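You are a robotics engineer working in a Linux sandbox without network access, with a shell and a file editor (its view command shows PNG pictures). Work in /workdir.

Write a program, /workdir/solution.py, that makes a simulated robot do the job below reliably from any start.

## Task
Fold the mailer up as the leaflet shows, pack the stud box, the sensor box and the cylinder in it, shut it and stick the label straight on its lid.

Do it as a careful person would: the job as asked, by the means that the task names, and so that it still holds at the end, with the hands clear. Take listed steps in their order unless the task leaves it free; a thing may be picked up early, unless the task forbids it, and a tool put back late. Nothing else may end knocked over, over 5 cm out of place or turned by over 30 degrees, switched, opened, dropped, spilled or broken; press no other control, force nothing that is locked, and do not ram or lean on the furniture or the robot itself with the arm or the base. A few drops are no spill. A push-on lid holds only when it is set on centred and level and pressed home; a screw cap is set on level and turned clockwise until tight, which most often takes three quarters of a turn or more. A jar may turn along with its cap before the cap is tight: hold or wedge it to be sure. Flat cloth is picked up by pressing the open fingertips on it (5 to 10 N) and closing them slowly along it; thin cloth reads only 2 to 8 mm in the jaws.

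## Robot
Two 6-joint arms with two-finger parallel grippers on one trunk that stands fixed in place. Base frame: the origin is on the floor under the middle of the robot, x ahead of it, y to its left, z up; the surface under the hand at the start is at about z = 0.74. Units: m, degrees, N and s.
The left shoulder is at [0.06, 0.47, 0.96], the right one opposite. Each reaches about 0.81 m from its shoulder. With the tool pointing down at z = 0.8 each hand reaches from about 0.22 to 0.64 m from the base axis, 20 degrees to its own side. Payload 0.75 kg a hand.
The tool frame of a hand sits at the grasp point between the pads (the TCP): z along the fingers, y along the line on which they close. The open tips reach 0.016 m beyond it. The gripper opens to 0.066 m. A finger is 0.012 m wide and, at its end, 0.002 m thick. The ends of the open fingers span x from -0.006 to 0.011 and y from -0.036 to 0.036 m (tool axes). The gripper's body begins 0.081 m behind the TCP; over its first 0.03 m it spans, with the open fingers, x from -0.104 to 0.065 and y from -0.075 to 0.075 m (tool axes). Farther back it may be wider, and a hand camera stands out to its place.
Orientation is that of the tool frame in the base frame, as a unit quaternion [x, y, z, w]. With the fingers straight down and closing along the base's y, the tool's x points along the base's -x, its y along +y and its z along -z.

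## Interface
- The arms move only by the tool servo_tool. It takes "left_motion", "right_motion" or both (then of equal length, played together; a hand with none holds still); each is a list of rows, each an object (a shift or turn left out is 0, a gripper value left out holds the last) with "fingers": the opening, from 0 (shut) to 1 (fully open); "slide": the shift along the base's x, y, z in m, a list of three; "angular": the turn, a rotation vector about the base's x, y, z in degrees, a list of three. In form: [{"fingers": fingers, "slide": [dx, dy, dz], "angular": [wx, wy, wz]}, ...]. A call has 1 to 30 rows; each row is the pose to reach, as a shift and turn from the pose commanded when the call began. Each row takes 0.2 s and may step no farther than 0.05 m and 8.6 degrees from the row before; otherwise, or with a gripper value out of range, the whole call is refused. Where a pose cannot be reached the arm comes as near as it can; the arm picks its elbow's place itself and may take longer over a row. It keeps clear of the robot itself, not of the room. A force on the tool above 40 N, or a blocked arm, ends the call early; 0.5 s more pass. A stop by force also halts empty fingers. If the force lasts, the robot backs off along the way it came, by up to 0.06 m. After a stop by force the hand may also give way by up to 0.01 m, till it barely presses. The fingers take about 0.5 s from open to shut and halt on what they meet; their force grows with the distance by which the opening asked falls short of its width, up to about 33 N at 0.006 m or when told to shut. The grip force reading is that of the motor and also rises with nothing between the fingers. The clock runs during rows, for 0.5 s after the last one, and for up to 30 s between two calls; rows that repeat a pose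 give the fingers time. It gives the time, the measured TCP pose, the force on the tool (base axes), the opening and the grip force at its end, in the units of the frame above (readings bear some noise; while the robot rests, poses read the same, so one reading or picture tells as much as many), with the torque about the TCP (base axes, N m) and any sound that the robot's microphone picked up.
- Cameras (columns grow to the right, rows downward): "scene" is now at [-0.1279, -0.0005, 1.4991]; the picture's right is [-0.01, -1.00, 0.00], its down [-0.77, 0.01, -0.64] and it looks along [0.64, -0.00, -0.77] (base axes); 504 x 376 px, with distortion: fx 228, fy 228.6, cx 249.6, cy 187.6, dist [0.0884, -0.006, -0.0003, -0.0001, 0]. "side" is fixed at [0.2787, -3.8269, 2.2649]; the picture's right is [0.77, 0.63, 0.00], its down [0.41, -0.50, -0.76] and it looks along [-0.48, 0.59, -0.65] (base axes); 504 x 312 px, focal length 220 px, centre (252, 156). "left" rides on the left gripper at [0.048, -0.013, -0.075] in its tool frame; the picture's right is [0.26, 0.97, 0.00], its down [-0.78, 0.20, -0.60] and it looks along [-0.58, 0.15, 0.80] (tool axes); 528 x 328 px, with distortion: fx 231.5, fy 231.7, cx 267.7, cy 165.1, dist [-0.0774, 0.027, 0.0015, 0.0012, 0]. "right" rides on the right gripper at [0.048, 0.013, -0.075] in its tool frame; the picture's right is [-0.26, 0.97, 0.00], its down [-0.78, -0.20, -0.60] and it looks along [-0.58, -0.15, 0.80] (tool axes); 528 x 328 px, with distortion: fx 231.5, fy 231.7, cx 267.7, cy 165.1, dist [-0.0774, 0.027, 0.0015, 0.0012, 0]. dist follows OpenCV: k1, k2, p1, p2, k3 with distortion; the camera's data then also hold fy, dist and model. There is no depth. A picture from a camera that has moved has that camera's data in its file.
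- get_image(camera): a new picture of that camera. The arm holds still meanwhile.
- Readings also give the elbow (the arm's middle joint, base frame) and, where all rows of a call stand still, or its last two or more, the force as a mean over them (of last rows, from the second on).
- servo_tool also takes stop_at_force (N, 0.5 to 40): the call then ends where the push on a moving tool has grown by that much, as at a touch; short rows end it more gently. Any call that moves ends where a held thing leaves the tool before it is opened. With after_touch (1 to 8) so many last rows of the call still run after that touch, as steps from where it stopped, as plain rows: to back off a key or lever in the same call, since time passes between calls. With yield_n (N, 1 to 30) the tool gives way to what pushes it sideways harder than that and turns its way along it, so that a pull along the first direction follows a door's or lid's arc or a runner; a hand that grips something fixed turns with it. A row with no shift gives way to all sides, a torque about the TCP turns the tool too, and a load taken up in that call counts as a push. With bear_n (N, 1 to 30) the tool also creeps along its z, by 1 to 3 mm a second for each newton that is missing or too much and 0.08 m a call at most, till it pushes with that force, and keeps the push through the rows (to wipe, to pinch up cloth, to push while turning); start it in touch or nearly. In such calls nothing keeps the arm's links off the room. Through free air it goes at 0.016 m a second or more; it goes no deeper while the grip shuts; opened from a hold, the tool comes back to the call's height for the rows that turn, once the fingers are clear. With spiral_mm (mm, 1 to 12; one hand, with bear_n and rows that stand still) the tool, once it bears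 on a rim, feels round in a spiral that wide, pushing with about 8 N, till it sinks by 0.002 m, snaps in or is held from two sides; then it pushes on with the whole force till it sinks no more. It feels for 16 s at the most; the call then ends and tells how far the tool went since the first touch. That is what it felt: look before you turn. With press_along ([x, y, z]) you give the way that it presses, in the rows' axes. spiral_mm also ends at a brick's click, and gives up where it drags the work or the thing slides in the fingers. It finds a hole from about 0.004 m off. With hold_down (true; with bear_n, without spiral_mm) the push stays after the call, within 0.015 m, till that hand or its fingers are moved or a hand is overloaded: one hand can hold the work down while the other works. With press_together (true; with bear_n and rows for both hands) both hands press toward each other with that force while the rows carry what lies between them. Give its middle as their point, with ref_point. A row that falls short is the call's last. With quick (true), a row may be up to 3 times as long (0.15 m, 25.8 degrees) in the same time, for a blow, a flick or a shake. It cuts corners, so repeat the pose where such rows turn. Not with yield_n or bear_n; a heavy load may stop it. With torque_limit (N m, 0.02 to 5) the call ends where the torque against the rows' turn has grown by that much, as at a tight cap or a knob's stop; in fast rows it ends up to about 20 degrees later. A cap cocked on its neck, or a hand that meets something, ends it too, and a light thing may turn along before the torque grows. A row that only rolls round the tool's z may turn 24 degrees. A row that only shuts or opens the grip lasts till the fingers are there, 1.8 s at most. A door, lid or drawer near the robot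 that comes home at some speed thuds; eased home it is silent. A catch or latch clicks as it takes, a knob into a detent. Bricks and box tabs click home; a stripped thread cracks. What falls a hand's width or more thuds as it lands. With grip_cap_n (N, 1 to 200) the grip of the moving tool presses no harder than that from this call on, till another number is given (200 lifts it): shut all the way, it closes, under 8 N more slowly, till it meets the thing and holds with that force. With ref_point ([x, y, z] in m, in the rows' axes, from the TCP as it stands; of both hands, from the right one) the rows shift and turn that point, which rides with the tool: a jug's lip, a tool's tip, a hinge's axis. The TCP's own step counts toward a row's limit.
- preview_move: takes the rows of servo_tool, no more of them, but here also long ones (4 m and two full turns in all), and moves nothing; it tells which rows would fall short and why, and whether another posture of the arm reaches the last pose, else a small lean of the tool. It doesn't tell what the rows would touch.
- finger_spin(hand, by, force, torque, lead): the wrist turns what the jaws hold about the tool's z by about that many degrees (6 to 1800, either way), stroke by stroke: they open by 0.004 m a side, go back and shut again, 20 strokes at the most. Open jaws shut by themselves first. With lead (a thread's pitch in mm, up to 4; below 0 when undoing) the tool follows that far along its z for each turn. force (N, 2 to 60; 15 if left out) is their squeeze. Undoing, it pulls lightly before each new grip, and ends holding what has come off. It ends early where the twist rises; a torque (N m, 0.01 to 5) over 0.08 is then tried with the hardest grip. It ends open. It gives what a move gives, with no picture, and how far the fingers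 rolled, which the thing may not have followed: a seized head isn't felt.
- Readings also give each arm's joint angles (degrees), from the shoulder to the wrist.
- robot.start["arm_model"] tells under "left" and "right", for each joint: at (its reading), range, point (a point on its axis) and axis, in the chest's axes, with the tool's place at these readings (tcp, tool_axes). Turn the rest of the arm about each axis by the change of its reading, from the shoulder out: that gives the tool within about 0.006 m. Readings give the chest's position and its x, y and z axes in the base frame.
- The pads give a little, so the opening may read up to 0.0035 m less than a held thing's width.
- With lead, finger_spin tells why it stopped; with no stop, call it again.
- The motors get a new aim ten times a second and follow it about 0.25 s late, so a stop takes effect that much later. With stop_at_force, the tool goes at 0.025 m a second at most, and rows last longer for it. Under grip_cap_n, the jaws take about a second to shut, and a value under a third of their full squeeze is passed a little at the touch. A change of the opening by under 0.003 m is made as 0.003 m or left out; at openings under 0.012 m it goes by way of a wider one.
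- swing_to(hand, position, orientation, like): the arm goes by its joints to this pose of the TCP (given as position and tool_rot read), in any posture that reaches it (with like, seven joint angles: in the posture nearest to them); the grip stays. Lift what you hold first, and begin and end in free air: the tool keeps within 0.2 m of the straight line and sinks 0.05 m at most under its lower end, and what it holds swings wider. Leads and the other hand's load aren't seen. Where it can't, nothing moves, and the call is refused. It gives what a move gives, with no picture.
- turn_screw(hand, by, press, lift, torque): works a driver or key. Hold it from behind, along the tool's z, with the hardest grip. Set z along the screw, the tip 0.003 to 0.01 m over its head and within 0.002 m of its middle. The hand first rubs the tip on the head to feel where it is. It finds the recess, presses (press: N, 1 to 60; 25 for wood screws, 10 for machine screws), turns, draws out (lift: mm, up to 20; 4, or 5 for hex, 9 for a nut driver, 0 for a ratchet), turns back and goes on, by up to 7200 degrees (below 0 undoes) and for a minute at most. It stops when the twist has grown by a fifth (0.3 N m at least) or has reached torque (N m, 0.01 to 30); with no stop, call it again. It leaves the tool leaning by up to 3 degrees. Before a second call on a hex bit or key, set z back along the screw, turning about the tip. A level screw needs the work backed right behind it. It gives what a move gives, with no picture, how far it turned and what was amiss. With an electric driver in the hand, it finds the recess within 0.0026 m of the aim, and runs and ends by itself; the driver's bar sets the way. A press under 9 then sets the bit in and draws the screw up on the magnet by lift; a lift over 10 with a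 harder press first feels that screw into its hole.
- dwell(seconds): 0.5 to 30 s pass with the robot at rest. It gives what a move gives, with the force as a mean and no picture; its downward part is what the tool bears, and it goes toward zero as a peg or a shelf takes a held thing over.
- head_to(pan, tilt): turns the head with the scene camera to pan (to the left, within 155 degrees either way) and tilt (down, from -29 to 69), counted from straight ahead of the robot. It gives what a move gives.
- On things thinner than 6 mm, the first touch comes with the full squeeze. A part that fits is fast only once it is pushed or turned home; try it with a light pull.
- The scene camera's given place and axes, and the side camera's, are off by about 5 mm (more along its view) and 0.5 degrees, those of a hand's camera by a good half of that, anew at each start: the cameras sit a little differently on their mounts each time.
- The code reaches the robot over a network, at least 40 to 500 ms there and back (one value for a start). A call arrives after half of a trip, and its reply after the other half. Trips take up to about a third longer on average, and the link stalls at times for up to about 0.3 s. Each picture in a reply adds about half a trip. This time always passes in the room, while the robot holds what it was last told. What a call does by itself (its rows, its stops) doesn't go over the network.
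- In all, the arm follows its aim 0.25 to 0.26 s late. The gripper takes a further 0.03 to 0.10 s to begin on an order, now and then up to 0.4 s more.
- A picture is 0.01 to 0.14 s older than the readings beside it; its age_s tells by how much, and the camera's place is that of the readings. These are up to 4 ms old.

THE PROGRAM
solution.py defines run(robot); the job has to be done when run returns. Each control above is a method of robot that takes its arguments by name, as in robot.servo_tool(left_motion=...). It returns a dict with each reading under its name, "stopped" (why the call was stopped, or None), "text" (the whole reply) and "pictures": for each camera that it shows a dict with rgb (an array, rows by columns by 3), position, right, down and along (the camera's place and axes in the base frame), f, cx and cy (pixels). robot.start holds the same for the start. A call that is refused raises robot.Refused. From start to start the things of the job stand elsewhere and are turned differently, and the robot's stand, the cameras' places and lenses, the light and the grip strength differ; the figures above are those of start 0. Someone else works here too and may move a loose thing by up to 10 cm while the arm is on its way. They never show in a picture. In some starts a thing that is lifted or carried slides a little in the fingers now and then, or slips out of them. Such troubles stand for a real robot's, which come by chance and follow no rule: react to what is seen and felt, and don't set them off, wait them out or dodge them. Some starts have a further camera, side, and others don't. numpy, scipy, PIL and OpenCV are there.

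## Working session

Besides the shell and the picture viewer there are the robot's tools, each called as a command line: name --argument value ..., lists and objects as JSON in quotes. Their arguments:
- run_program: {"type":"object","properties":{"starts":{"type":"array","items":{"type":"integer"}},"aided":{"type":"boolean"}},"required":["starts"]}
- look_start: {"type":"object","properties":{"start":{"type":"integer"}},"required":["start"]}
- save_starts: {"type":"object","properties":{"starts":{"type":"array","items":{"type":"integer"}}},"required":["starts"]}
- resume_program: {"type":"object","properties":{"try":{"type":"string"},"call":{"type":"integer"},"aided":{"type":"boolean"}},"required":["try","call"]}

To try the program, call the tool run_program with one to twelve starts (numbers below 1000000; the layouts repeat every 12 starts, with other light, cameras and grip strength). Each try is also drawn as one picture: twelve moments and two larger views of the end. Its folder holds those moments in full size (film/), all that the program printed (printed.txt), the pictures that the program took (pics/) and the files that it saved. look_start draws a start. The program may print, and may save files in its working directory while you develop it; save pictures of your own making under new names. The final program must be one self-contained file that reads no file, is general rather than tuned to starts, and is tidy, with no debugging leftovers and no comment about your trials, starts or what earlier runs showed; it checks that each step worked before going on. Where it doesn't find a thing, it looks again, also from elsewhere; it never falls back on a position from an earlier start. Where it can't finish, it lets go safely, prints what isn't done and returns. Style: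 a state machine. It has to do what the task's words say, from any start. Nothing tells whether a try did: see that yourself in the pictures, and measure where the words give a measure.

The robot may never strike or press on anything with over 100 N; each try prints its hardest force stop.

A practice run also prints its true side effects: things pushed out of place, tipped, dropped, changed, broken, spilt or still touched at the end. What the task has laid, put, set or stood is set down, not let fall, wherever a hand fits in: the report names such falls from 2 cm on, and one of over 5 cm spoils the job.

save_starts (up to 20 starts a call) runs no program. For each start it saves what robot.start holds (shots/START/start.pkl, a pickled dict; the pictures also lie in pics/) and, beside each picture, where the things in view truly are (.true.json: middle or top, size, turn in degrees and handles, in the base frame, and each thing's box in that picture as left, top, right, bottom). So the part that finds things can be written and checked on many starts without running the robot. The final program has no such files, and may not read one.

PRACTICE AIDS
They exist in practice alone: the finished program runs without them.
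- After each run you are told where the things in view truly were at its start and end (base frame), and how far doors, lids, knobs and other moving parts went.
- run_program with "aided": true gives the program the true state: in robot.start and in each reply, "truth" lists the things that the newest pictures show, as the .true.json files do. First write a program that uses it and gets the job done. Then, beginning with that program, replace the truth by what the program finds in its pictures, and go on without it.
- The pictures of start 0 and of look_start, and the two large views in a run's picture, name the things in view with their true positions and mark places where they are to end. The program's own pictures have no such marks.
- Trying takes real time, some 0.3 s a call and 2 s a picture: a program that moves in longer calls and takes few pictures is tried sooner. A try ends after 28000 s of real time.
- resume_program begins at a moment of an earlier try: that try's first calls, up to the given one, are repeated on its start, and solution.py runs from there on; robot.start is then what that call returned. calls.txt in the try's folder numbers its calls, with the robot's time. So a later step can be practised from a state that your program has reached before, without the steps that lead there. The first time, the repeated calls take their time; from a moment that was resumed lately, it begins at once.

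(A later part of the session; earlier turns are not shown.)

```bash
cd /workdir; cat src/10_base.py src/20_arm.py src/25_box.py src/27_bench.py
```

```text
import copy
import functools
import itertools
import re

import numpy as np
import cv2
from scipy.spatial.transform import Rotation

SIDES = ('left', 'right')
SIGN = {'left': 1, 'right': -1}
MM = 0.001
TABLE = 0.74                                  # height of the bench top
DOWN = np.diag([-1.0, 1.0, -1.0])             # tool axes with the fingers straight down
TIP = np.array([3.3, 0.0, 16.0]) * MM         # middle of the fingertips in the tool frame
FULL_OPENING = 0.066


class Trouble(Exception):
    """A step that cannot be finished."""


def rot(axis, degrees):
    return spin(np.radians(degrees) * np.eye(3)['xyz'.index(axis)])


def spin(vector):
    return cv2.Rodrigues(np.asarray(vector, float))[0]


def unspin(matrix):
    return Rotation.from_matrix(matrix).as_rotvec()


def unit(v):
    v = np.asarray(v, float)
    return v / (np.linalg.norm(v, axis=-1, keepdims=True) + 1e-12)


def wrap(degrees, period=360):
    return (degrees + period / 2) % period - period / 2


def attitude(yaw, lean_x=0.0, lean_y=0.0):
    """Tool axes: fingers down, turned by yaw, the wrist leaning toward +x and +y (degrees)."""
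    return spin(np.radians([-lean_y, lean_x, 0.0])) @ rot('z', yaw) @ DOWN


def pointing(along, camera_side):
    """Tool axes with the fingers along one direction and the hand camera toward another."""
    z = unit(along)
    y = unit(np.cross(z, camera_side))
    return np.array([np.cross(y, z), y, z]).T


def polar(centre, outward, radius, degrees):
    """A point on an upright circle; the angle counts upward from the level direction outward."""
    a = np.radians(degrees)
    return np.asarray(centre, float) + radius * (np.cos(a) * np.r_[outward, 0] + [0, 0, np.sin(a)])


class Place:
    """A frame on the bench top. Its own coordinates are in mm."""

    def __init__(self, x, y, angle, rise=0.0):
        self.x, self.y, self.angle, self.rise = x, y, angle, rise
        self.origin, self.R = np.array([x, y, TABLE + rise]), rot('z', angle)

    def world(self, local):
        return np.asarray(local, float) * MM @ self.R.T + self.origin

    def local(self, world):
        return (np.asarray(world) - self.origin) @ self.R / MM

    def pose(self, point, axes, at=TIP):
        """The TCP pose that puts the tool's point `at` on a local point, with local tool axes."""
        R = self.R @ axes
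        return self.world(point) - R @ at, R

    def shifted(self, dx, dy, turn, dz=0.0):
        return Place(self.x + dx, self.y + dy, self.angle + turn, self.rise + dz)

    def near(self, other, distance, turn):
        return np.hypot(self.x - other.x, self.y - other.y) < distance * MM and abs(self.angle - other.angle) < turn

    def __repr__(self):
        return '(%.4f, %.4f, %.1f)' % (self.x, self.y, self.angle)


# ---------------------------------------------------------------- arms

CAMERA_AT = {'left': np.array([48.0, -13.0, -75.0]) * MM, 'right': np.array([48.0, 13.0, -75.0]) * MM}
CAMERA_AXES = {'left': Rotation.from_matrix([[0.2555, -0.7753, -0.5776], [0.9668, 0.2052, 0.1521],
                                             [0.0, -0.5973, 0.802]]).as_matrix()}
CAMERA_AXES['right'] = np.diag([1, -1, 1]) @ CAMERA_AXES['left'] @ np.diag([-1, 1, 1])
JOINTS = [0, 1, 3, 4, 5, 6]
# Joint behaviour in radians; the terms "per lever" scale with the hand's lever arm about the joint.
STICTION = np.radians([0.18, 0.40, 0.42, 0.17, 0.25, 0.20])
STICTION_PER_LEVER = np.radians([0, 1.4, 0, 0, 0, 0])
SAG_PER_LEVER = np.radians([0, 2.9, 1.1, 1.0, 1.0, 0])
FLEX_PER_LEVER = np.radians([0, 0.2, 1.7, 1.0, 0, 0])
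STIFFNESS = np.array([134.0, 300.0, 400.0, 53.0, 110.0, 15.0])     # N m per radian
REVERSAL = np.radians([0.06, 0.08, 0.10, 0.15, 0.15, 0.2])


def hand_spheres(side, opening):
    """Spheres (x, y, z, radius in the tool frame) that cover a hand."""
    fingers = [(x, s * (opening / MM / 2 + y), z, r) for s in (1, -1) for x, y, z, r in
               ((3, 1, 11, 5), (2, 4, 0, 9), (0, 8, -20, 15), (-1, 13, -45, 24), (-4, 13, -66, 24))]
    rail = [(x, y, -90, 20) for x in (-17, 7) for y in (-62, -31, 0, 31, 62)]
    rest = [(44, -13 * SIGN[side], -86, 24), (-52, 0, -118, 32), (-88, 0, -118, 32),
            (0, 0, -125, 42), (0, 0, -165, 42), (0, 0, -205, 45)]
    return np.array(fingers + rail + rest) * MM


class Arm:
    """One arm: its kinematics, its calibration and what it was last told."""

    def __init__(self, start, side):
        model = start['arm_model'][side]
        chest = np.array(start['chest position'])
        self.side = side
        self.zero = np.radians(np.array(model['at'])[JOINTS])
        self.limits = np.radians(np.array(model['range'])[JOINTS])
        self.points = np.array(model['point'])[JOINTS] + chest
        self.axes = unit(np.array(model['axis'])[JOINTS])
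        self.tcp = np.array(model['tcp']) + chest
        self.tool = Rotation.from_matrix(np.array(model['tool_axes']).T).as_matrix()
        self.cal = np.zeros(15)               # joint offsets, camera shift, camera turn, base shift
        self.read(start)
        self.goal = self.q.copy()             # motor angles that are wanted
        self.slack = np.zeros(6)              # -1..1: the side on which each joint's friction is taken up
        self.load = np.zeros(3)               # the force that the fingertips are to bear on the work
        self.cargo = np.zeros((0, 4))         # spheres that cover what the hand holds
        self.sent = self.aim(self.goal)

    def read(self, reply):
        side = self.side
        q = np.radians(np.array(reply[side + '_joint angles'])[JOINTS])
        self.q = self.solve(np.array(reply[side + '_position']),
                            Rotation.from_quat(reply[side + '_tool_rot']).as_matrix(), q, true=False)[0]
        self.width = reply[side + '_grip_width']
        self.force = np.array(reply[side + '_contact_force'])

    def chain(self, q):
        """TCP position, tool axes and Jacobian of the ideal arm."""
        R, t, axes, points = np.eye(3), np.zeros(3), [], []
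        for axis, point, turn in zip(self.axes, self.points, q - self.zero):
            axes.append(R @ axis)
            points.append(R @ point + t)
            step = spin(axis * turn)
            t = t + R @ (point - step @ point)
            R = R @ step
        p, axes = R @ self.tcp + t, np.array(axes)
        return p, R @ self.tool, np.vstack([np.cross(axes, p - np.array(points)).T, axes.T])

    def levers(self, q):
        _, R, J = self.chain(q)
        return -(J[:3] + np.cross(J[3:].T, -0.12 * R[:, 2]).T)[2]

    def pose(self, q=None, cal=None):
        """The true TCP pose at given motor angles (by default, where the arm is)."""
        q = self.q if q is None else q
        cal = self.cal if cal is None else cal
        p, R, _ = self.chain(q + cal[:6] - FLEX_PER_LEVER * self.levers(q))
        return p + cal[12:15], R

    def camera(self, q=None, cal=None):
        cal = self.cal if cal is None else cal
        p, R = self.pose(q, cal)
        return p + R @ (CAMERA_AT[self.side] + cal[6:9]), R @ CAMERA_AXES[self.side] @ spin(cal[9:12])

    def tip(self, at=TIP):
        p, R = self.pose()
        return p + R @ at

    def solve(self, p, R, q, true=True):
        """Motor angles for a pose, and whether the arm can take them."""
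        if true:
            p, q = p - self.cal[12:15], q + self.cal[:6]
        for _ in range(40):
            p0, R0, J = self.chain(q)
            error = np.r_[p - p0, unspin(R @ R0.T)]
            if np.abs(error).max() < 1e-5:
                break
            step = np.linalg.solve(J.T @ J + 1e-6 * np.eye(6), J.T @ error)
            q = q + step * min(1.0, 0.3 / np.abs(step).max())
        if true:
            q = q - self.cal[:6] + FLEX_PER_LEVER * self.levers(q - self.cal[:6])
        inside = np.all(q > self.limits[:, 0] + 0.05) and np.all(q < self.limits[:, 1] - 0.05)
        return q, bool(np.abs(error).max() < 1e-3 and inside and q[2] > np.radians(22))

    def natural(self, p, R):
        """A first guess of the motor angles for a pose: elbow up, forearm rolled as little as it can be."""
        wrist = p - 0.2 * R[:, 2] - self.points[1]
        heading = np.arctan2(wrist[1], wrist[0])
        q = np.array([heading * np.sign(self.axes[0][2]), 0.3, 1.7, 0.0, 0.0, 0.0])
        for _ in range(8):
            at, axes, J = self.chain(q)
            J = J[:3, :3] + np.cross(J[3:, :3].T, -0.2 * axes[:, 2]).T
            q[:3] += np.clip(np.linalg.lstsq(J, wrist + self.points[1] - at + 0.2 * axes[:, 2], rcond=1e-3)[0], -0.4, 0.4)
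        _, axes, J = self.chain(q)
        along, across = J[3:, 3], J[3:, 4]
        forward = along * np.sign(along @ axes[:, 2])
        bend = np.cross(forward, R[:, 2])
        q[3] = np.arctan2(np.cross(across, bend) @ along, across @ bend)
        q[4] = np.arctan2(np.linalg.norm(bend), forward @ R[:, 2])
        _, axes, J = self.chain(q)
        q[5] = np.arctan2(np.cross(axes[:, 0], R[:, 0]) @ J[3:, 5], axes[:, 0] @ R[:, 0])
        return q

    def reach(self, p, R):
        """Motor angles for a pose, in the natural posture; None if it is out of reach."""
        q, fine = self.solve(p, R, self.natural(p, R))
        return q if fine else None

    def spheres(self, postures, opening):
        """For each posture the middles of the spheres that cover hand and forearm; and their radii."""
        R, t, joints = np.eye(3)[None], np.zeros((1, 3)), []
        for axis, point, turn in zip(self.axes, self.points, (np.atleast_2d(postures) + self.cal[:6] - self.zero).T):
            joints.append(R @ point + t)
            step = Rotation.from_rotvec(np.outer(turn, axis)).as_matrix()
            t, R = t + np.einsum('nij,nj->ni', R * np.ones_like(step), point - step @ point), R @ step
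        hand = np.vstack([hand_spheres(self.side, opening), self.cargo])
        forearm = joints[4][:, None] + np.linspace(0.2, 1, 5)[:, None] * (joints[2] - joints[4])[:, None]
        middles = (R @ self.tcp + t)[:, None] + hand[:, :3] @ (R @ self.tool).transpose(0, 2, 1)
        return np.concatenate([middles, forearm], 1), np.r_[hand[:, 3], [0.04] * 5]

    def aim(self, q):
        """The pose to command so that the joints come to q against sag, friction and the load."""
        levers = self.levers(q)
        _, R, J = self.chain(q)
        bend = (J[:3] + np.cross(J[3:].T, R @ TIP).T).T @ self.load / STIFFNESS
        friction = self.slack * (STICTION + STICTION_PER_LEVER * np.abs(levers))
        return self.chain(q - SAG_PER_LEVER * levers + friction + bend)[:2]

    def advance(self, q, load):
        """Takes q as the next goal and gives the pose to command for it."""
        self.slack = np.clip(self.slack + (q - self.goal) / REVERSAL, -1, 1)
        self.goal, self.load = q, load
        return self.aim(q)

    def rebase(self):
        """In free air: takes the measured angles as the ones that the present command leads to."""
        self.goal, self.load = self.q.copy(), np.zeros(3)
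        self.sent = self.aim(self.q)

    def miss(self):
        """How far the fingertips are from their goal, as a vector."""
        p, R = self.pose(self.goal)
        return self.tip() - p - R @ TIP


class Hands:
    """Moves both arms along paths of true TCP poses."""

    def __init__(self, robot):
        self.robot = robot
        self.arms = {side: Arm(robot.start, side) for side in SIDES}
        self.reply = robot.start
        self.clicks = self.stops = 0

    def __getitem__(self, side):
        return self.arms[side]

    def take(self, reply):
        self.reply = reply
        self.clicks += sum(line.count('click') for line in reply['text'].split('\n') if line.startswith('heard'))
        for arm in self.arms.values():
            arm.read(reply)

    def trace(self, paths, speed):
        """Motor angles, one set a row, along straight lines through each hand's poses; and the rows of each leg."""
        plans, counts = {side: [self.arms[side].goal] for side in paths}, []
        last = {side: self.arms[side].pose(self.arms[side].goal) for side in paths}
        for poses in zip(*paths.values()):
            legs = {side: (last[side][0] + last[side][1] @ TIP, p + R @ TIP, unspin(R @ last[side][1].T))
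                    for side, (p, R) in zip(paths, poses)}
            counts.append(1 + int(max(max(np.linalg.norm(b - a) / (0.2 * speed), np.degrees(np.linalg.norm(turn)) / 5.5)
                                      for a, b, turn in legs.values())))
            for side, (a, b, turn) in legs.items():
                for f in np.arange(1, counts[-1] + 1) / counts[-1]:
                    R = spin(turn * f) @ last[side][1]
                    q, fine = self.arms[side].solve(a + (b - a) * f - R @ TIP, R, plans[side][-1])
                    if not fine:
                        raise Trouble('the %s hand cannot reach %s' % (side, np.round(b, 3)))
                    plans[side].append(q)
            last = dict(zip(paths, poses))
        return {side: plan[1:] for side, plan in plans.items()}, counts

    def play(self, plans, fingers=None, loads=None, **options):
        """Moves through motor angles. For each hand, fingers and loads give a value, or values in turn."""
        fingers, loads = fingers or {}, loads or {}
        count = max(map(len, plans.values()))
        aims = [{} for _ in range(count)]
        for side, plan in plans.items():
            arm = self.arms[side]
            marks = np.vstack([arm.load, loads.get(side, arm.load)])
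            widths = np.atleast_1d(fingers.get(side, np.nan))
            for i, aim in enumerate(aims):
                force = np.array([np.interp((i + 1) / count, np.linspace(0, 1, len(marks)), m) for m in marks.T])
                aim[side] = (*arm.advance(plan[-(-(i + 1) * len(plan) // count) - 1], force), widths[min(i, len(widths) - 1)])
        aims.append(aims[-1])
        self.stops = 0
        while aims:
            aims = aims[self.send(aims, **options):]

    def send(self, aims, carrying=False, stride=0.045, **options):
        """Sends as many aims (pose and opening, by hand) as fit into one call. Gives the number that are done."""
        first = last = {side: self.arms[side].sent for side in aims[0]}
        call, source = {side + '_motion': [] for side in first}, []
        for i, aim in enumerate(aims):
            ways = {s: (aim[s][0] - last[s][0], unspin(aim[s][1] @ last[s][1].T)) for s in aim}
            parts = 1 + min(29, int(max(max(np.linalg.norm(shift) / stride, np.linalg.norm(turn) / 0.14)
                                        for shift, turn in ways.values())))
            if len(source) + parts > 30:
                break
            for side, (shift, turn) in ways.items():
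                for f in np.arange(1, parts + 1) / parts:
                    row = {'slide': (last[side][0] + f * shift - first[side][0]).tolist(),
                           'angular': np.degrees(unspin(spin(f * turn) @ last[side][1] @ first[side][1].T)).tolist()}
                    if np.isfinite(aim[side][2]):
                        row['fingers'] = float(np.clip(aim[side][2] / FULL_OPENING, 0, 1))
                    call[side + '_motion'].append(row)
                self.arms[side].sent = aim[side][:2]
            source, last = source + [i] * parts, aim
        self.take(self.robot.servo_tool(**call, **options))
        stopped = self.reply['stopped'] or 'out of reach' * ('approached as far' in self.reply['text'])
        if not stopped:
            return source[-1] + 1
        goals = {side: self.arms[side].goal for side in first}
        for side in first:
            self.arms[side].slack[:] = 0
            self.arms[side].rebase()
        row = re.search(r'row (\d+)', stopped)
        jolted = any(side + ' hand' in stopped for side in SIDES if side not in first)
        self.stops += 1
        if row and self.stops < 5 and (jolted or 'left the tool' in stopped and not carrying):
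            for side in first:
                self.arms[side].goal = goals[side]
            return min(source[min(int(row[1]), len(source)) - 1], len(aims) - 1)
        raise Trouble('a move was cut short (%s)' % stopped)

    def settle(self, sides, within=1.2 * MM, tries=3):
        """In free air: corrects the arms till their fingertips are on their goals."""
        goals = {side: self.arms[side].goal for side in sides}
        for attempt in range(tries + 1):
            off = {side: [goals[side]] for side in sides if np.linalg.norm(self.arms[side].miss()) > within}
            for side in sides:
                self.arms[side].rebase()
            if not off or attempt == tries:
                break
            self.play(off)

    def allows(self, side, postures):
        """Whether the robot would let an arm go through these postures."""
        arm = self.arms[side]
        aims = [arm.aim(q) for q in [*np.linspace(arm.goal, postures[0], 7)[1:-1], *postures]]
        rows = [{'slide': (p - arm.sent[0]).tolist(), 'angular': np.degrees(unspin(R @ arm.sent[1].T)).tolist()} for p, R in aims]
        return 'fall short' not in self.robot.preview_move(**{side + '_motion': rows})['text']

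    def dwell(self, seconds):
        self.take(self.robot.dwell(seconds=seconds))


# ---------------------------------------------------------------- the mailer

def mirrored(half):
    return list(half) + [(x, -y) for x, y in half[::-1]]


def panel_table():
    """For each panel: its parent, a point on its crease, the crease's axis, and its outline on the flat blank."""
    panels = {'floor': (None, (0, 0), (0, 0), mirrored([(-56.5, 98.2), (56.5, 98.2)])),
              'front': ('floor', (-56.5, 0), (0, 1), mirrored([(-56.5, 95), (-119.5, 95)])),
              'back': ('floor', (56.5, 0), (0, -1), mirrored([(56.5, 95), (119.5, 95)])),
              'lid': ('back', (119.5, 0), (0, -1), mirrored([(119.5, 87), (229.5, 87)])),
              'flap': ('lid', (229.5, 0), (0, -1), mirrored([(229.5, 83), (270, 83), (283, 77), (288.7, 64)]))}
    ear = [(60, 95), (60, 147.5), (103, 147.5), (117, 122), (117, 95)]
    for side, s in SIGN.items():
        for name, parent, outline in (
                ('outer', 'floor', [(-58, 98.2), (-58, 161.3), (58, 161.3), (58, 98.2)]),
                ('top', side + ' outer', [(-55, 161.3), (-55, 168.1), (55, 168.1), (55, 161.3)]),
                ('inner', side + ' top', [(-54.5, 168.1), (-52.5, 230), (52.5, 230), (54.5, 168.1)]),
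                ('front ear', 'front', [(-x, y) for x, y in ear]),
                ('back ear', 'back', ear),
                ('wing', 'lid', [(121, 87), (127, 103.5), (136.5, 117.5), (150, 130.5), (169, 141), (204.5, 141),
                                 (223.5, 87)])):
            panels[side + ' ' + name] = (parent, (0, s * outline[0][1]), (s, 0), [(x, s * y) for x, y in outline])
    return panels


PANELS = panel_table()
CARD = 3.0                                    # thickness of the card in mm; the creases lie in its middle


def panel_frames(folds):
    """For each panel the turn and shift that take its points on the flat blank to where they are folded to."""
    frames = {'floor': (np.eye(3), np.zeros(3))}
    for name, (parent, point, axis, _) in PANELS.items():
        if parent:
            R, t = frames[parent]
            turn, point = spin(np.radians(folds.get(name, 0.0)) * np.r_[axis, 0]), np.r_[point, CARD / 2]
            frames[name] = (R @ turn, R @ (point - turn @ point) + t)
    return frames


def on_panel(name, folds, x, y, lift=0.0):
    """Where a point of the flat blank is once folded; lift counts from the middle of the card to its upper face."""
    R, t = panel_frames(folds)[name]
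    return R @ [x, y, CARD / 2 + lift] + t


# ---------------------------------------------------------------- what stands on the bench, and ways round it

ITEMS = {'stud box': (85, 50, 18), 'sensor box': (95, 40, 16), 'cylinder': (80, 32, 16)}     # sizes in mm
LABEL = (76, 100)                             # along and across the feeder
FEEDER = ((-14.3, 103.7), (-60, 60), (0, 75))     # its extent from the middle of the label that it offers
SURROUNDINGS = {'deck': ((-300, 160), (-900, 900), (0, 185)), 'bench': ((-300, 1200), (-900, 900), (-300, 0)),
                'left base': ((0, 180), (380, 560), (0, 170)), 'right base': ((0, 180), (-560, -380), (0, 170)),
                'wall': ((0, 1200), (635, 900), (0, 900)), 'leaflet': ((675, 1200), (-500, 150), (0, 280)),
                'clutter': ((370, 1200), (-900, -505), (0, 60))}


class Thing:
    def __init__(self, place=None):
        self.place = place


def block(place, extent, R=np.eye(3), t=np.zeros(3)):
    """The middle, axes and half sizes of a block, from its extent in a frame on a thing."""
    low, high = np.array(extent, float).T
    return place.world(R @ (low + high) / 2 + t), place.R @ R, (high - low) / 2 * MM


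class Bench:
    """Where the things are believed to be."""

    def __init__(self):
        self.mailer, self.label = Thing(), Thing()
        self.items = {name: Thing() for name in ITEMS}
        self.feeder = None
        self.folds = {name: 0.0 for name in PANELS}
        self.locked = set()                   # folds that cannot change any more

    def blocks(self, without=()):
        blocks = {name: block(Place(0, 0, 0), extent) for name, extent in SURROUNDINGS.items()}
        if self.feeder:
            blocks['feeder'] = block(self.feeder, FEEDER)
        if self.label.place:
            blocks['label'] = block(self.label.place, ((-38, 38), (-50, 50), (74, 76)))
        for name, (length, width, height) in ITEMS.items():
            if self.items[name].place:
                blocks[name] = block(self.items[name].place, ((-length / 2, length / 2), (-width / 2, width / 2), (0, height)))
        if self.mailer.place:
            for name, frame in panel_frames(self.folds).items():
                outline = np.array(PANELS[name][3])
                blocks[name] = block(self.mailer.place, [*zip(outline.min(0), outline.max(0)), (0, CARD)], *frame)
        return {name: b for name, b in blocks.items() if name not in without}


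def gaps(middles, radii, blocks):
    """The gaps between spheres and blocks, with the blocks along the last axis."""
    centres, axes, halves = map(np.array, zip(*blocks.values()))
    beyond = np.abs(np.einsum('...bi,bij->...bj', middles[..., None, :] - centres, axes)) - halves
    return np.linalg.norm(np.maximum(beyond, 0), axis=-1) + np.minimum(beyond.max(-1), 0) - radii[:, None]


class Router:
    """Finds ways for one arm through free air."""

    def __init__(self, hands, side, blocks, opening):
        self.arm, self.blocks, self.opening = hands[side], blocks, opening
        other = hands['left' if side == 'right' else 'right']
        self.other = other.spheres(other.q, other.width)

    def room(self, postures):
        """For each posture the least gap to each block, and last to the other arm."""
        middles, radii = self.arm.spheres(postures, self.opening)
        apart = np.linalg.norm(middles[:, :, None] - self.other[0][0], axis=-1) - radii[:, None] - self.other[1]
        return np.c_[gaps(middles, radii, self.blocks).min(1), apart.min((1, 2)) - 5 * MM]

    @staticmethod
    def leg(a, b):
        n = int(max(np.abs(b - a) / np.radians([3.5, 3.5, 5, 7, 7, 8]))) + 1
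        return a + (b - a) * (np.arange(1, n + 1) / n)[:, None]

    def detours(self, q):
        """Postures near q with the hand drawn back, raised or moved to its own side."""
        p, R = self.arm.pose(q)
        found = [q]
        for back, up, out in itertools.product((0, 0.06), (0, 0.06, 0.14), (0, 0.07, 0.15)):
            if back or up or out:
                via, fine = self.arm.solve(p - back * R[:, 2] + [0, out * SIGN[self.arm.side], up], R, q)
                found += [via] * fine
        return found

    def route(self, start, goal, margin=20 * MM):
        """Rows of motor angles from one posture to another; near the ends, what room they have will do."""
        ends = self.room([start, goal])
        anchors = self.arm.spheres([start, goal], self.opening)[0]

        def free(a, b):
            rows = np.vstack([self.leg(a, (a + b) / 2), self.leg((a + b) / 2, b)])
            away = np.linalg.norm(self.arm.spheres(rows, self.opening)[0][:, None] - anchors, axis=-1).max(-1)
            need = np.minimum((ends + 0.12 * away[..., None]).min(1) - 3 * MM, margin)
            return bool(np.all(self.room(rows) >= need))

        if free(start, goal):
            return list(self.leg(start, goal))
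        firsts = [q for q in self.detours(start) if free(start, q)]
        lasts = [q for q in self.detours(goal) if free(q, goal)]
        rest = self.arm.reach(*rest_pose(self.arm.side))
        ways = [(start, a, b, goal) for a in firsts for b in lasts] + [(start, a, rest, b, goal) for a in firsts for b in lasts]
        for way in sorted(ways, key=lambda w: np.abs(np.diff(w, axis=0) * [2, 2, 2, 1, 1, 0.5]).max(1).sum()):
            if all(free(a, b) for a, b in zip(way[1:-2], way[2:-1])):
                return [q for a, b in zip(way, way[1:]) if a is not b for q in self.leg(a, b)]
        raise Trouble('the %s hand finds no free way' % self.arm.side)


def rest_pose(side):
    R = attitude(-20 * SIGN[side])
    return np.array([0.27, 0.43 * SIGN[side], 0.98]) - R @ TIP, R
```

```bash
cd /workdir; cat src/30_view.py src/33_shape.py src/37_cal.py
```

```text
# ---------------------------------------------------------------- pictures

BENCH_COLOUR = np.array([0.92, 1.0, 1.12])    # red, green and blue of the bench top in a balanced picture
DECK_EDGE = (0.140, 0.90)                     # x and z of the edge that hides the near bench from the scene camera
FINGER_HULL = np.array([(-2, 0, 16), (8.5, 0, 16), (-17, 1, -40), (-20, 5, -62), (10, 0, -62), (10, 32, -62), (12, 33, -42),
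                        (26, 3, -44), (26, 25, -44), (26, 27, -56)])
TINTS = {'card': (0.14, 0.40), 'plain': (0.0, 0.13), 'orange': (0.37, 1.0)}


class View:
    """A picture, and where the arms were when it was taken."""

    def __init__(self, picture, arms, name, balance=1.0):
        self.name, self.arm = name, arms.get(name)
        self.lens = (picture['f'], picture.get('fy', picture['f']), picture['cx'], picture['cy'])
        self.dist = np.array(picture.get('dist', np.zeros(5)), float)
        if self.arm:
            self.q, self.camera = self.arm.q.copy(), self.arm.camera()
        else:
            axes = np.array([picture['right'], picture['down'], picture['along']]).T
            self.given = self.camera = np.array(picture['position']), Rotation.from_matrix(axes).as_matrix()
        self.rgb = cv2.GaussianBlur(np.asarray(picture['rgb'], np.float32), (0, 0), 0.6) * np.float32(balance)
        self.gray = self.rgb.mean(2)
        self.tint = (self.rgb[..., 0] - self.rgb[..., 2]) / (3 * self.gray + 12)
        self.clear = self.unhidden(arms)

    def unhidden(self, arms):
        """Marks the pixels whose rays pass clear of both arms and of the robot's deck."""
        (c, R), (fx, fy, cx, cy), size = self.camera, self.lens, self.gray.shape[::-1]
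        uv = np.stack(np.meshgrid(np.arange(1.5, size[0], 4), np.arange(1.5, size[1], 4)), -1)
        flat = cv2.undistortPoints(uv.reshape(-1, 1, 2), np.array([[fx, 0, cx], [0, fy, cy], [0, 0, 1]]), self.dist)[:, 0]
        rays = unit(np.c_[flat, np.ones(len(flat))]) @ R.T
        clear = (c[0] + rays[:, 0] * (DECK_EDGE[1] - c[2]) / rays[:, 2] > DECK_EDGE[0]) | bool(self.arm)
        for arm in arms.values():
            if arm is not self.arm:
                (middles,), radii = arm.spheres(arm.q, arm.width)
                along = rays @ (middles - c).T
                clear &= ((along < 0) | (((middles - c) ** 2).sum(1) - along ** 2 > (radii + 4 * MM) ** 2)).all(1)
        mask = cv2.resize(clear.reshape(uv.shape[:2]).astype(np.uint8), size, interpolation=cv2.INTER_NEAREST)
        if self.arm:
            p, axes = self.arm.pose(self.q)
            for sign in (1, -1):
                finger = p + (FINGER_HULL * MM + [0, self.arm.width / 2, 0]) * [1, sign, 1] @ axes.T
                cv2.fillConvexPoly(mask, cv2.convexHull(np.round(self.project(finger)).astype(np.int32)), 0)
        return cv2.erode(mask, np.ones((5, 5))).astype(np.float32)

    def bench_balance(self):
        """The colour gains that give the bench top its known colour."""
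        x, y = np.meshgrid(np.arange(0.2, 0.62, 0.01), np.arange(-0.45, 0.6, 0.01))
        uv = self.project(np.stack([x, y, np.full_like(x, TABLE)], -1))
        rgb = self.sample(self.rgb, uv)[self.sample(self.clear, uv) > 0.9] + 1
        warmth = rgb[:, 0] / rgb[:, 2]
        bench = np.median(rgb[warmth < np.percentile(warmth, 10) * 1.25], axis=0)
        return BENCH_COLOUR * bench[1] / bench

    def without(self, blocks):
        """The same view, with whatever these blocks cover counted as hidden."""
        view = copy.copy(self)
        view.clear = self.clear.copy()
        for middle, axes, half in blocks:
            corners = middle + (np.array(list(itertools.product((-1, 1), repeat=3))) * (half + 3 * MM)) @ axes.T
            if np.all(unit(corners - self.camera[0]) @ self.camera[1][:, 2] > 0.3):
                cv2.fillConvexPoly(view.clear, cv2.convexHull(np.round(self.project(corners)).astype(np.int32)), 0)
        return view

    def colour(self, name):
        """From +1 where a pixel has a kind of colour to -1 where it has another; 0 where it is hidden or too dark."""
        if name == 'white':
            shade = np.log(self.gray + 8)
            return np.clip((shade - cv2.blur(shade, (25, 25)) - 0.1) / 0.15, -1, 1) * self.clear
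        low, high = TINTS[name]
        inside = np.clip(np.minimum(self.tint - low, high - self.tint) / 0.03, -1, 1)
        return inside * np.clip((self.gray - (30 if name == 'plain' else 16) * (self.tint > -0.02)) / 12, 0, 1) * self.clear

    def project(self, points, camera=None):
        c, R = camera or self.camera
        X = (np.asarray(points) - c) @ R
        z = np.maximum(X[..., 2], 1e-3)
        x, y = X[..., 0] / z, X[..., 1] / z
        k1, k2, p1, p2, _ = self.dist
        r2 = np.minimum(x * x + y * y, 4.0)
        g = 1 + k1 * r2 + k2 * r2 * r2
        fx, fy, cx, cy = self.lens
        return np.stack([fx * (x * g + 2 * p1 * x * y + p2 * (r2 + 2 * x * x)) + cx,
                         fy * (y * g + p1 * (r2 + 2 * y * y) + 2 * p2 * x * y) + cy], -1)

    def sample(self, image, uv):
        """The values of an image at rows of pixels; 0 outside it."""
        uv = np.clip(uv, -9, 9999).astype(np.float32).reshape(-1, uv.shape[-2], 2)
        return cv2.remap(image, uv, None, cv2.INTER_LINEAR)

    def normals(self, points, tangents, outward, camera=None):
        """Pixels of edge points and the edge's normals there, pointing outward."""
        uv = self.project(points, camera)
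        t = unit(self.project(points + tangents * MM, camera) - uv)
        n = np.stack([t[:, 1], -t[:, 0]], -1)
        return uv, n * np.sign(((self.project(points + outward * MM, camera) - uv) * n).sum(1))[:, None]


def nudged(camera, change):
    """A camera's pose after a shift and a turn."""
    return camera[0] + change[:3], spin(change[3:]) @ camera[1]


def robust_step(J, r, scale, prior):
    """The step x that best makes J x = r, with outliers beyond scale, and its information matrix."""
    x = np.zeros(J.shape[1])
    for _ in range(6):
        w = 1 / (1 + ((r - J @ x) / scale) ** 2)
        A = J.T @ (J * w[:, None])
        x = np.linalg.solve(A + prior, J.T @ (w * r))
    return x, A


# ---------------------------------------------------------------- shapes in pictures

class Shape:
    """Flat convex plates of one colour. They are posed by frames: a turn and a shift for each plate."""

    def __init__(self, colour, outlines, thickness, step, keep=lambda x, y: True):
        self.colour, self.half = colour, thickness / 2 * MM
        self.bounds = np.zeros((len(outlines), max(map(len, outlines)), 3))
        rows = []
        for plate, outline in enumerate(outlines):
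            corners = np.array(outline, float)
            for k, (a, b) in enumerate(zip(corners, np.roll(corners, -1, 0))):
                along = unit(b - a)
                out = np.array([along[1], -along[0]])
                out *= np.sign(out @ (a - corners.mean(0)))
                self.bounds[plate, k] = (*out, -out @ a * MM)
                n = round(np.linalg.norm(b - a) / step)
                rows += [(plate, *p * MM, 0, *along, 0, *out, 0) for p in np.linspace(a, b, 2 * n + 1)[1::2] if keep(*p)]
        rows = np.array(rows)
        self.plates, self.points, self.tangents, self.outward = rows[:, 0].astype(int), rows[:, 1:4], rows[:, 4:7], rows[:, 7:]

    def rim(self, frames, view, camera):
        """The edges that a view shows: their plates, points on those, ways along and across, and which lie on the outline."""
        (R, t), c = frames, camera[0]
        turns = R[self.plates]
        points, along, outward = (np.einsum('nij,nj->ni', turns, v) for v in (self.points, self.tangents, self.outward))
        rays = points + t[self.plates] - c
        across = unit(np.cross(along, rays))
        across *= np.where((across * outward).sum(1) < 0, -1, 1)[:, None]
        face = self.half * np.sign((across * turns[:, :, 2]).sum(1))[:, None]
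        reach = np.linalg.norm(rays, axis=1)
        probes = (rays + face * turns[:, :, 2] + across * (2 * reach / view.lens[0])[:, None]) @ R
        eyes = np.einsum('pij,pi->pj', R, c - t)[:, None]
        s = -eyes[..., 2] / (probes[..., 2] + 1e-12)
        hits = (eyes + s[..., None] * probes)[..., :2] @ self.bounds[:, :, :2].transpose(0, 2, 1) + self.bounds[:, None, :, 2]
        behind = np.where((hits <= 0).all(2) & (s > 0), (s - 1) * reach, np.inf)
        gap, backing = behind.min(0), behind.argmin(0)
        height, slant = (np.abs((R[backing, :, 2] * v).sum(1)) for v in (rays + c - t[backing], turns[:, :, 2]))
        seen = np.isinf(gap) | (gap > -5 * MM - 4 * reach / view.lens[0]) & ((slant < 0.9) | (height > 8 * MM))
        seen &= (rays @ camera[1][:, 2] > 0.03) & (np.abs((along * rays).sum(1)) < 0.95 * reach)
        return self.plates[seen], (self.points + face * [0, 0, 1])[seen], along[seen], across[seen], np.isinf(gap[seen])

    @staticmethod
    def placed(frames, plates, points):
        return np.einsum('nij,nj->ni', frames[0][plates], points) + frames[1][plates]

    def match(self, frames, view, colour, camera=None):
        """How well a view bears out the edges: the colour has to end at the outline, and the shade to change at the rest."""
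        camera = camera or view.camera
        plates, points, along, across, outline = self.rim(frames, view, camera)
        if not len(plates):
            return 0.0
        points = self.placed(frames, plates, points)
        uv, n = view.normals(points, along, across, camera)
        pixel = np.linalg.norm(points - camera[0], axis=1) / view.lens[0]
        line = uv[:, None] + (np.maximum(3 * MM / pixel, 1.2)[:, None] * [-2.5, -1, 1, 2.5])[..., None] * n[:, None]
        kind, shade = view.sample(colour, line), np.log(view.sample(view.gray, line) + 8)
        known = view.sample(view.clear, line).min(1)
        edge = np.where(outline, kind @ [0.25, 0.25, -0.25, -0.25] - 0.25,
                        np.minimum(np.abs(shade[:, 1] - shade[:, 2]) / 0.2, 1) * 0.5 * (kind.min(1) > 0) - 0.2)
        return float(known @ (edge + 0.5 * np.minimum(kind[:, 0], 0)))

    def edges(self, frames, view, camera, colour, radius):
        """Seeks the edges within a radius (m). Gives plates, points, pixels, normals, offsets and weights of those found."""
        plates, points, along, across, outline = self.rim(frames, view, camera)
        if not len(plates):
            return plates, points, np.zeros((0, 2)), np.zeros((0, 2)), np.zeros(0), np.zeros(0)
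        world = self.placed(frames, plates, points)
        uv, n = view.normals(world, along, across, camera)
        pixel = np.linalg.norm(world - camera[0], axis=1) / view.lens[0]
        limit = np.clip(radius / pixel, 1.5, 20)
        s = np.arange(-np.ceil(limit.max()) - 2, np.ceil(limit.max()) + 2.1, 0.5)
        line = uv[:, None] + s[None, :, None] * n[:, None]
        kind, clear, rgb = (view.sample(image, line) for image in (colour, view.clear, view.rgb))
        slope = np.linalg.norm(rgb[:, 5:-3] - rgb[:, 3:-5], axis=2)
        fits = np.where(outline[:, None], kind[:, 8:] < 0.1, (kind[:, 8:] > 0) & (slope > 0.08 * rgb[:, 4:-4].mean(2)))
        fits &= (kind[:, :-8] > 0.1) & (clear[:, 8:] > 0.9) & (np.abs(s[4:-4]) <= limit[:, None])
        score = slope * fits * np.exp(-0.5 * (s[4:-4] / limit[:, None]) ** 2)
        peak = np.clip(score.argmax(1), 1, score.shape[1] - 2)
        a, b, c = (slope[np.arange(len(peak)), peak + k] for k in (-1, 0, 1))
        offset = s[4:-4][peak] + 0.25 * np.clip((c - a) / np.maximum(2 * b - a - c, 1e-3), -2, 2)
        weight = np.where(outline, 1, 0.5) / np.hypot(0.4, 1.0 * MM / pixel)
        found = score.max(1) > 1.5
        return [v[found] for v in (plates, points, uv, n, offset, weight)]

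    def fit(self, pose, mean, spread, views, radii, start=None, play=None):
        """The values, near mean, for which the frames pose(values) best fit the edges in the views.

        Each camera may shift and turn by its play. Also gives the cameras' changes and the information matrix."""
        count, colours = len(mean), [view.colour(self.colour) for view in views]
        spread = np.r_[spread, np.ravel([play or CAMERA_PLAY[view.name] for view in views])]
        mean = np.r_[mean, np.zeros(6 * len(views))]
        x = mean.copy()
        x[:count] = x[:count] if start is None else start
        for radius in radii:
            frames, J, r = pose(x[:count]), [], []
            others = [pose(x[:count] + 1e-3 * step) for step in np.diag(spread[:count])]
            for k, (view, colour) in enumerate(zip(views, colours)):
                own = slice(count + 6 * k, count + 6 * k + 6)
                camera = nudged(view.camera, x[own])
                plates, points, uv, n, offset, weight = self.edges(frames, view, camera, colour, radius * MM)
                moves = [view.project(self.placed(f, plates, points), camera) for f in others]
                moves += [view.project(self.placed(frames, plates, points), nudged(view.camera, x[own] + 1e-3 * step))
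                          for step in np.diag(spread[own])]
                rows = np.zeros((len(uv), len(x)))
                rows[:, np.r_[:count, own]] = (((np.array(moves) - uv) * n).sum(2) * weight * 1e3).T
                J.append(rows / SAMPLE_NOISE)
                r.append(offset * weight / SAMPLE_NOISE)
            J, r, z = np.vstack(J), np.concatenate(r), (x - mean) / spread
            z, information = robust_step(J, r + J @ z, max(1.0, radius / 4) / SAMPLE_NOISE, np.eye(len(x)))
            x = mean + z * spread
        return x[:count], x[count:].reshape(-1, 6), information / np.outer(spread, spread)

    def seek(self, pose, place, views, reach, step, turns):
        """Tries the frames pose(place) at all shifts within reach (mm along x and y) and at several turns.

        Gives the share of the outline that fits at the best place, and that place."""
        xs, ys = (np.arange(-(r // step), r // step + 1) * step * MM for r in reach)
        shifts = np.stack(np.meshgrid(xs, ys, [0.0]), -1).reshape(-1, 1, 3)
        scores, shown = np.zeros((2, len(turns), len(shifts)))
        for view in views:
            size = 2 * int(4 * MM * view.lens[0] / np.linalg.norm(place.origin - view.camera[0])) + 1
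            colour = cv2.morphologyEx(view.colour(self.colour), cv2.MORPH_CLOSE, np.ones((size, size)))
            for i, turn in enumerate(turns):
                frames = pose(place.shifted(0, 0, turn))
                plates, points, _, across, outline = self.rim(frames, view, view.camera)
                pick = np.flatnonzero(outline)[::1 + outline.sum() // 60]
                points, across = self.placed(frames, plates[pick], points[pick]), across[pick] * 1.3 * step * MM
                if len(pick):
                    inner, outer = (view.project(shifts + points + d * across) for d in (-1, 1))
                    clear, inner, outer = view.sample(view.clear, outer), view.sample(colour, inner), view.sample(colour, outer)
                    scores[i] += (np.minimum(inner, -outer) * clear).mean(1)
                    shown[i] += clear.mean(1)
        scores /= shown + 0.2
        i, k = np.unravel_index(scores.argmax(), scores.shape)
        return scores[i, k], place.shifted(*shifts[k, 0, :2], turns[i])

    def refine(self, pose, place, views, radii, rise=0.0):
        """The place, near a given one, at which the frames pose(place) fit the views best."""
        change = self.fit(lambda x: pose(place.shifted(*x)), np.zeros(4), [0.01, 0.01, 5, rise + 1e-5], views, radii)[0]
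        return place.shifted(*change)


def rectangle(length, width):
    return mirrored([(-length / 2, width / 2), (length / 2, width / 2)])


class Cuboid(Shape):
    """A block that stands on the bench; with no height, a sheet."""

    def __init__(self, colour, length, width, height):
        faces = [(np.eye(3), [0, 0, height], length, width)]
        for s in (1, -1) if height else ():
            faces += [(rot('y', 90), [s * length / 2, 0, height / 2], height, width),
                      (rot('x', 90), [0, s * width / 2, height / 2], length, height)]
        super().__init__(colour, [rectangle(*face[2:]) for face in faces], 0, 6)
        self.turns, self.middles = (np.array([face[k] for face in faces]) for k in (0, 1))

    def at(self, place):
        return place.R @ self.turns, place.world(self.middles)


def mailer_frames(place, folds):
    R, t = map(np.array, zip(*panel_frames(folds).values()))
    return place.R @ R, place.world(t + R[:, :, 2] * CARD / 2)


SAMPLE_NOISE = 2.5                            # edge points err together, so each counts for less
CAMERA_PLAY = {name: [shift * MM] * 3 + [np.radians(turn)] * 3
               for name, shift, turn in (('scene', 1.5, 0.1), ('left', 1.5, 0.4), ('right', 1.5, 0.4))}
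MAILER = Shape('card', [panel[3] for panel in PANELS.values()], CARD, 8,
               lambda x, y: not (abs(y) > 229 and 15 < abs(x) < 45 or x < -119 and abs(y) < 13))
ITEM_SHAPES = {name: Cuboid('orange' if name == 'sensor box' else 'plain', *size) for name, size in ITEMS.items()}
LABEL_SHAPE = Cuboid('white', *LABEL, 0)


# ---------------------------------------------------------------- calibration

ARM_SPREAD = np.r_[np.radians([1.0, 1.0, 1.0, 3.0, 3.0, 3.0]), [0.03] * 3, [0.05] * 3, [0.001] * 3]
SCENE_SPREAD = np.r_[[0.005] * 3, np.radians([0.5] * 3)]


def finger_edges():
    """Points and tangents along the outline of the open fingers as their camera sees them."""
    corners = np.array([[-9.87, 35, -9], [-1.83, 33, 15.9], [8.41, 33.1, 15.9], [13.76, 43, -9]]) * MM
    spans = (np.linspace(0, 0.92, 8), np.linspace(0.2, 0.8, 6), np.linspace(0.08, 1, 8))
    points = np.vstack([a + f[:, None] * (b - a) for a, b, f in zip(corners, corners[1:], spans)])
    tangents = np.vstack([np.tile(unit(b - a), (len(f), 1)) for a, b, f in zip(corners, corners[1:], spans)])
    return np.vstack([points, points * [1, -1, 1]]), np.vstack([tangents, tangents * [1, -1, 1]])


def fit_mount(views):
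    """How a hand camera sits on its mount, from the outline of its open fingers. Also the information matrix."""
    view, side = views[0], views[0].name
    gray = np.mean([v.gray for v in views], 0)
    points, tangents = finger_edges()
    middles = np.repeat(points.reshape(2, -1, 3).mean(1), len(points) // 2, 0)
    x, prior = np.zeros(6), np.diag([1 / 0.003 ** 2] * 3 + [1 / 0.005 ** 2] * 3)

    def camera(x):
        return CAMERA_AT[side] + x[:3], CAMERA_AXES[side] @ spin(x[3:])

    for radius in (16, 10, 5, 2, 2):
        uv, n = view.normals(points, tangents, unit(points - middles), camera(x))
        s = np.arange(-radius - 1, radius + 1.01, 0.25)
        profile = view.sample(gray, uv[:, None] + s[None, :, None] * n[:, None])
        slope = (profile[:, 8:] - profile[:, :-8]) * (radius < 3 or profile[:, :-8] < np.median(profile[:, 0]) + 15)
        ok = slope.max(1) > 8
        J = np.array([((view.project(points, camera(x + e)) - uv) * n).sum(1) / 1e-5 for e in np.eye(6) * 1e-5]).T[ok]
        x, A = robust_step(J, s[4:-4][slope.argmax(1)][ok] + J @ x, max(0.5, radius / 3), prior)
    return x, A + prior


def fit_camera(view, frames, rough):
    """Where a camera was, from the mailer at a known place; with the weights of that pose and how well it fits."""
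    view, colour = copy.copy(view), view.colour('card')
    if rough and view.arm:
        (c, R), wrist, best = view.camera, view.arm.pose(view.q)[0], np.zeros(3)

        def swung(turn):
            return wrist + spin(turn) @ (c - wrist), spin(turn) @ R

        for step, n in ((2.0, 3), (0.8, 1)):
            grid = best + np.radians(step) * (np.indices((2 * n + 1,) * 3).reshape(3, -1).T - n)
            best = max(grid, key=lambda turn: MAILER.match(frames, view, colour, swung(turn)))
        view.camera = swung(best)
    _, (change,), information = MAILER.fit(lambda _: frames, [], [], [view], (14, 10, 6, 4, 3, 2) if rough else (6, 4, 2, 2),
                                           play=[0.02] * 3 + [0.08] * 3)
    camera = nudged(view.camera, change)
    spread = np.linalg.inv(information + np.eye(6)) + np.diag([0.0007 ** 2] * 3 + [0.002 ** 2] * 3) * (1 if view.arm else 0.1)
    return camera, np.linalg.inv(np.linalg.cholesky(spread)), MAILER.match(frames, view, colour, camera)


def fit_errors(arms, scene_error, sightings, place, mounts):
    """Fits the errors of both arms and of the scene camera, and the mailer's place, to the sightings.

    A sighting is a view, its camera's pose in the mailer's frame, and the weights of that pose."""
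    def unpack(x):
        return {'left': x[:15], 'right': x[15:30]}, x[30:36], place.shifted(*x[36:])

    def errors(x):
        cals, scene, at = unpack(x)
        out = [x / spread] + [np.linalg.cholesky(A).T @ (cals[side][6:12] - m) for side, (m, A) in mounts.items()]
        for view, (c, R), weights in sightings:
            c0, R0 = view.arm.camera(view.q, cals[view.name]) if view.arm else nudged(view.given, scene)
            out.append(weights @ np.r_[at.world(c) - c0, unspin(at.R @ R @ R0.T)])
        return np.concatenate(out)

    spread = np.r_[ARM_SPREAD, ARM_SPREAD, SCENE_SPREAD, 0.05, 0.05, 5]
    x = np.r_[arms['left'].cal, arms['right'].cal, scene_error, 0, 0, 0]
    for scale in (30, 6, 3, 3):
        r = errors(x)
        J = np.array([(r - errors(x + 1e-4 * step)) / 1e-4 for step in np.diag(spread)]).T
        x = x + spread * robust_step(J, r, scale, 1e-3 * np.eye(len(x)))[0]
    return unpack(x)
```

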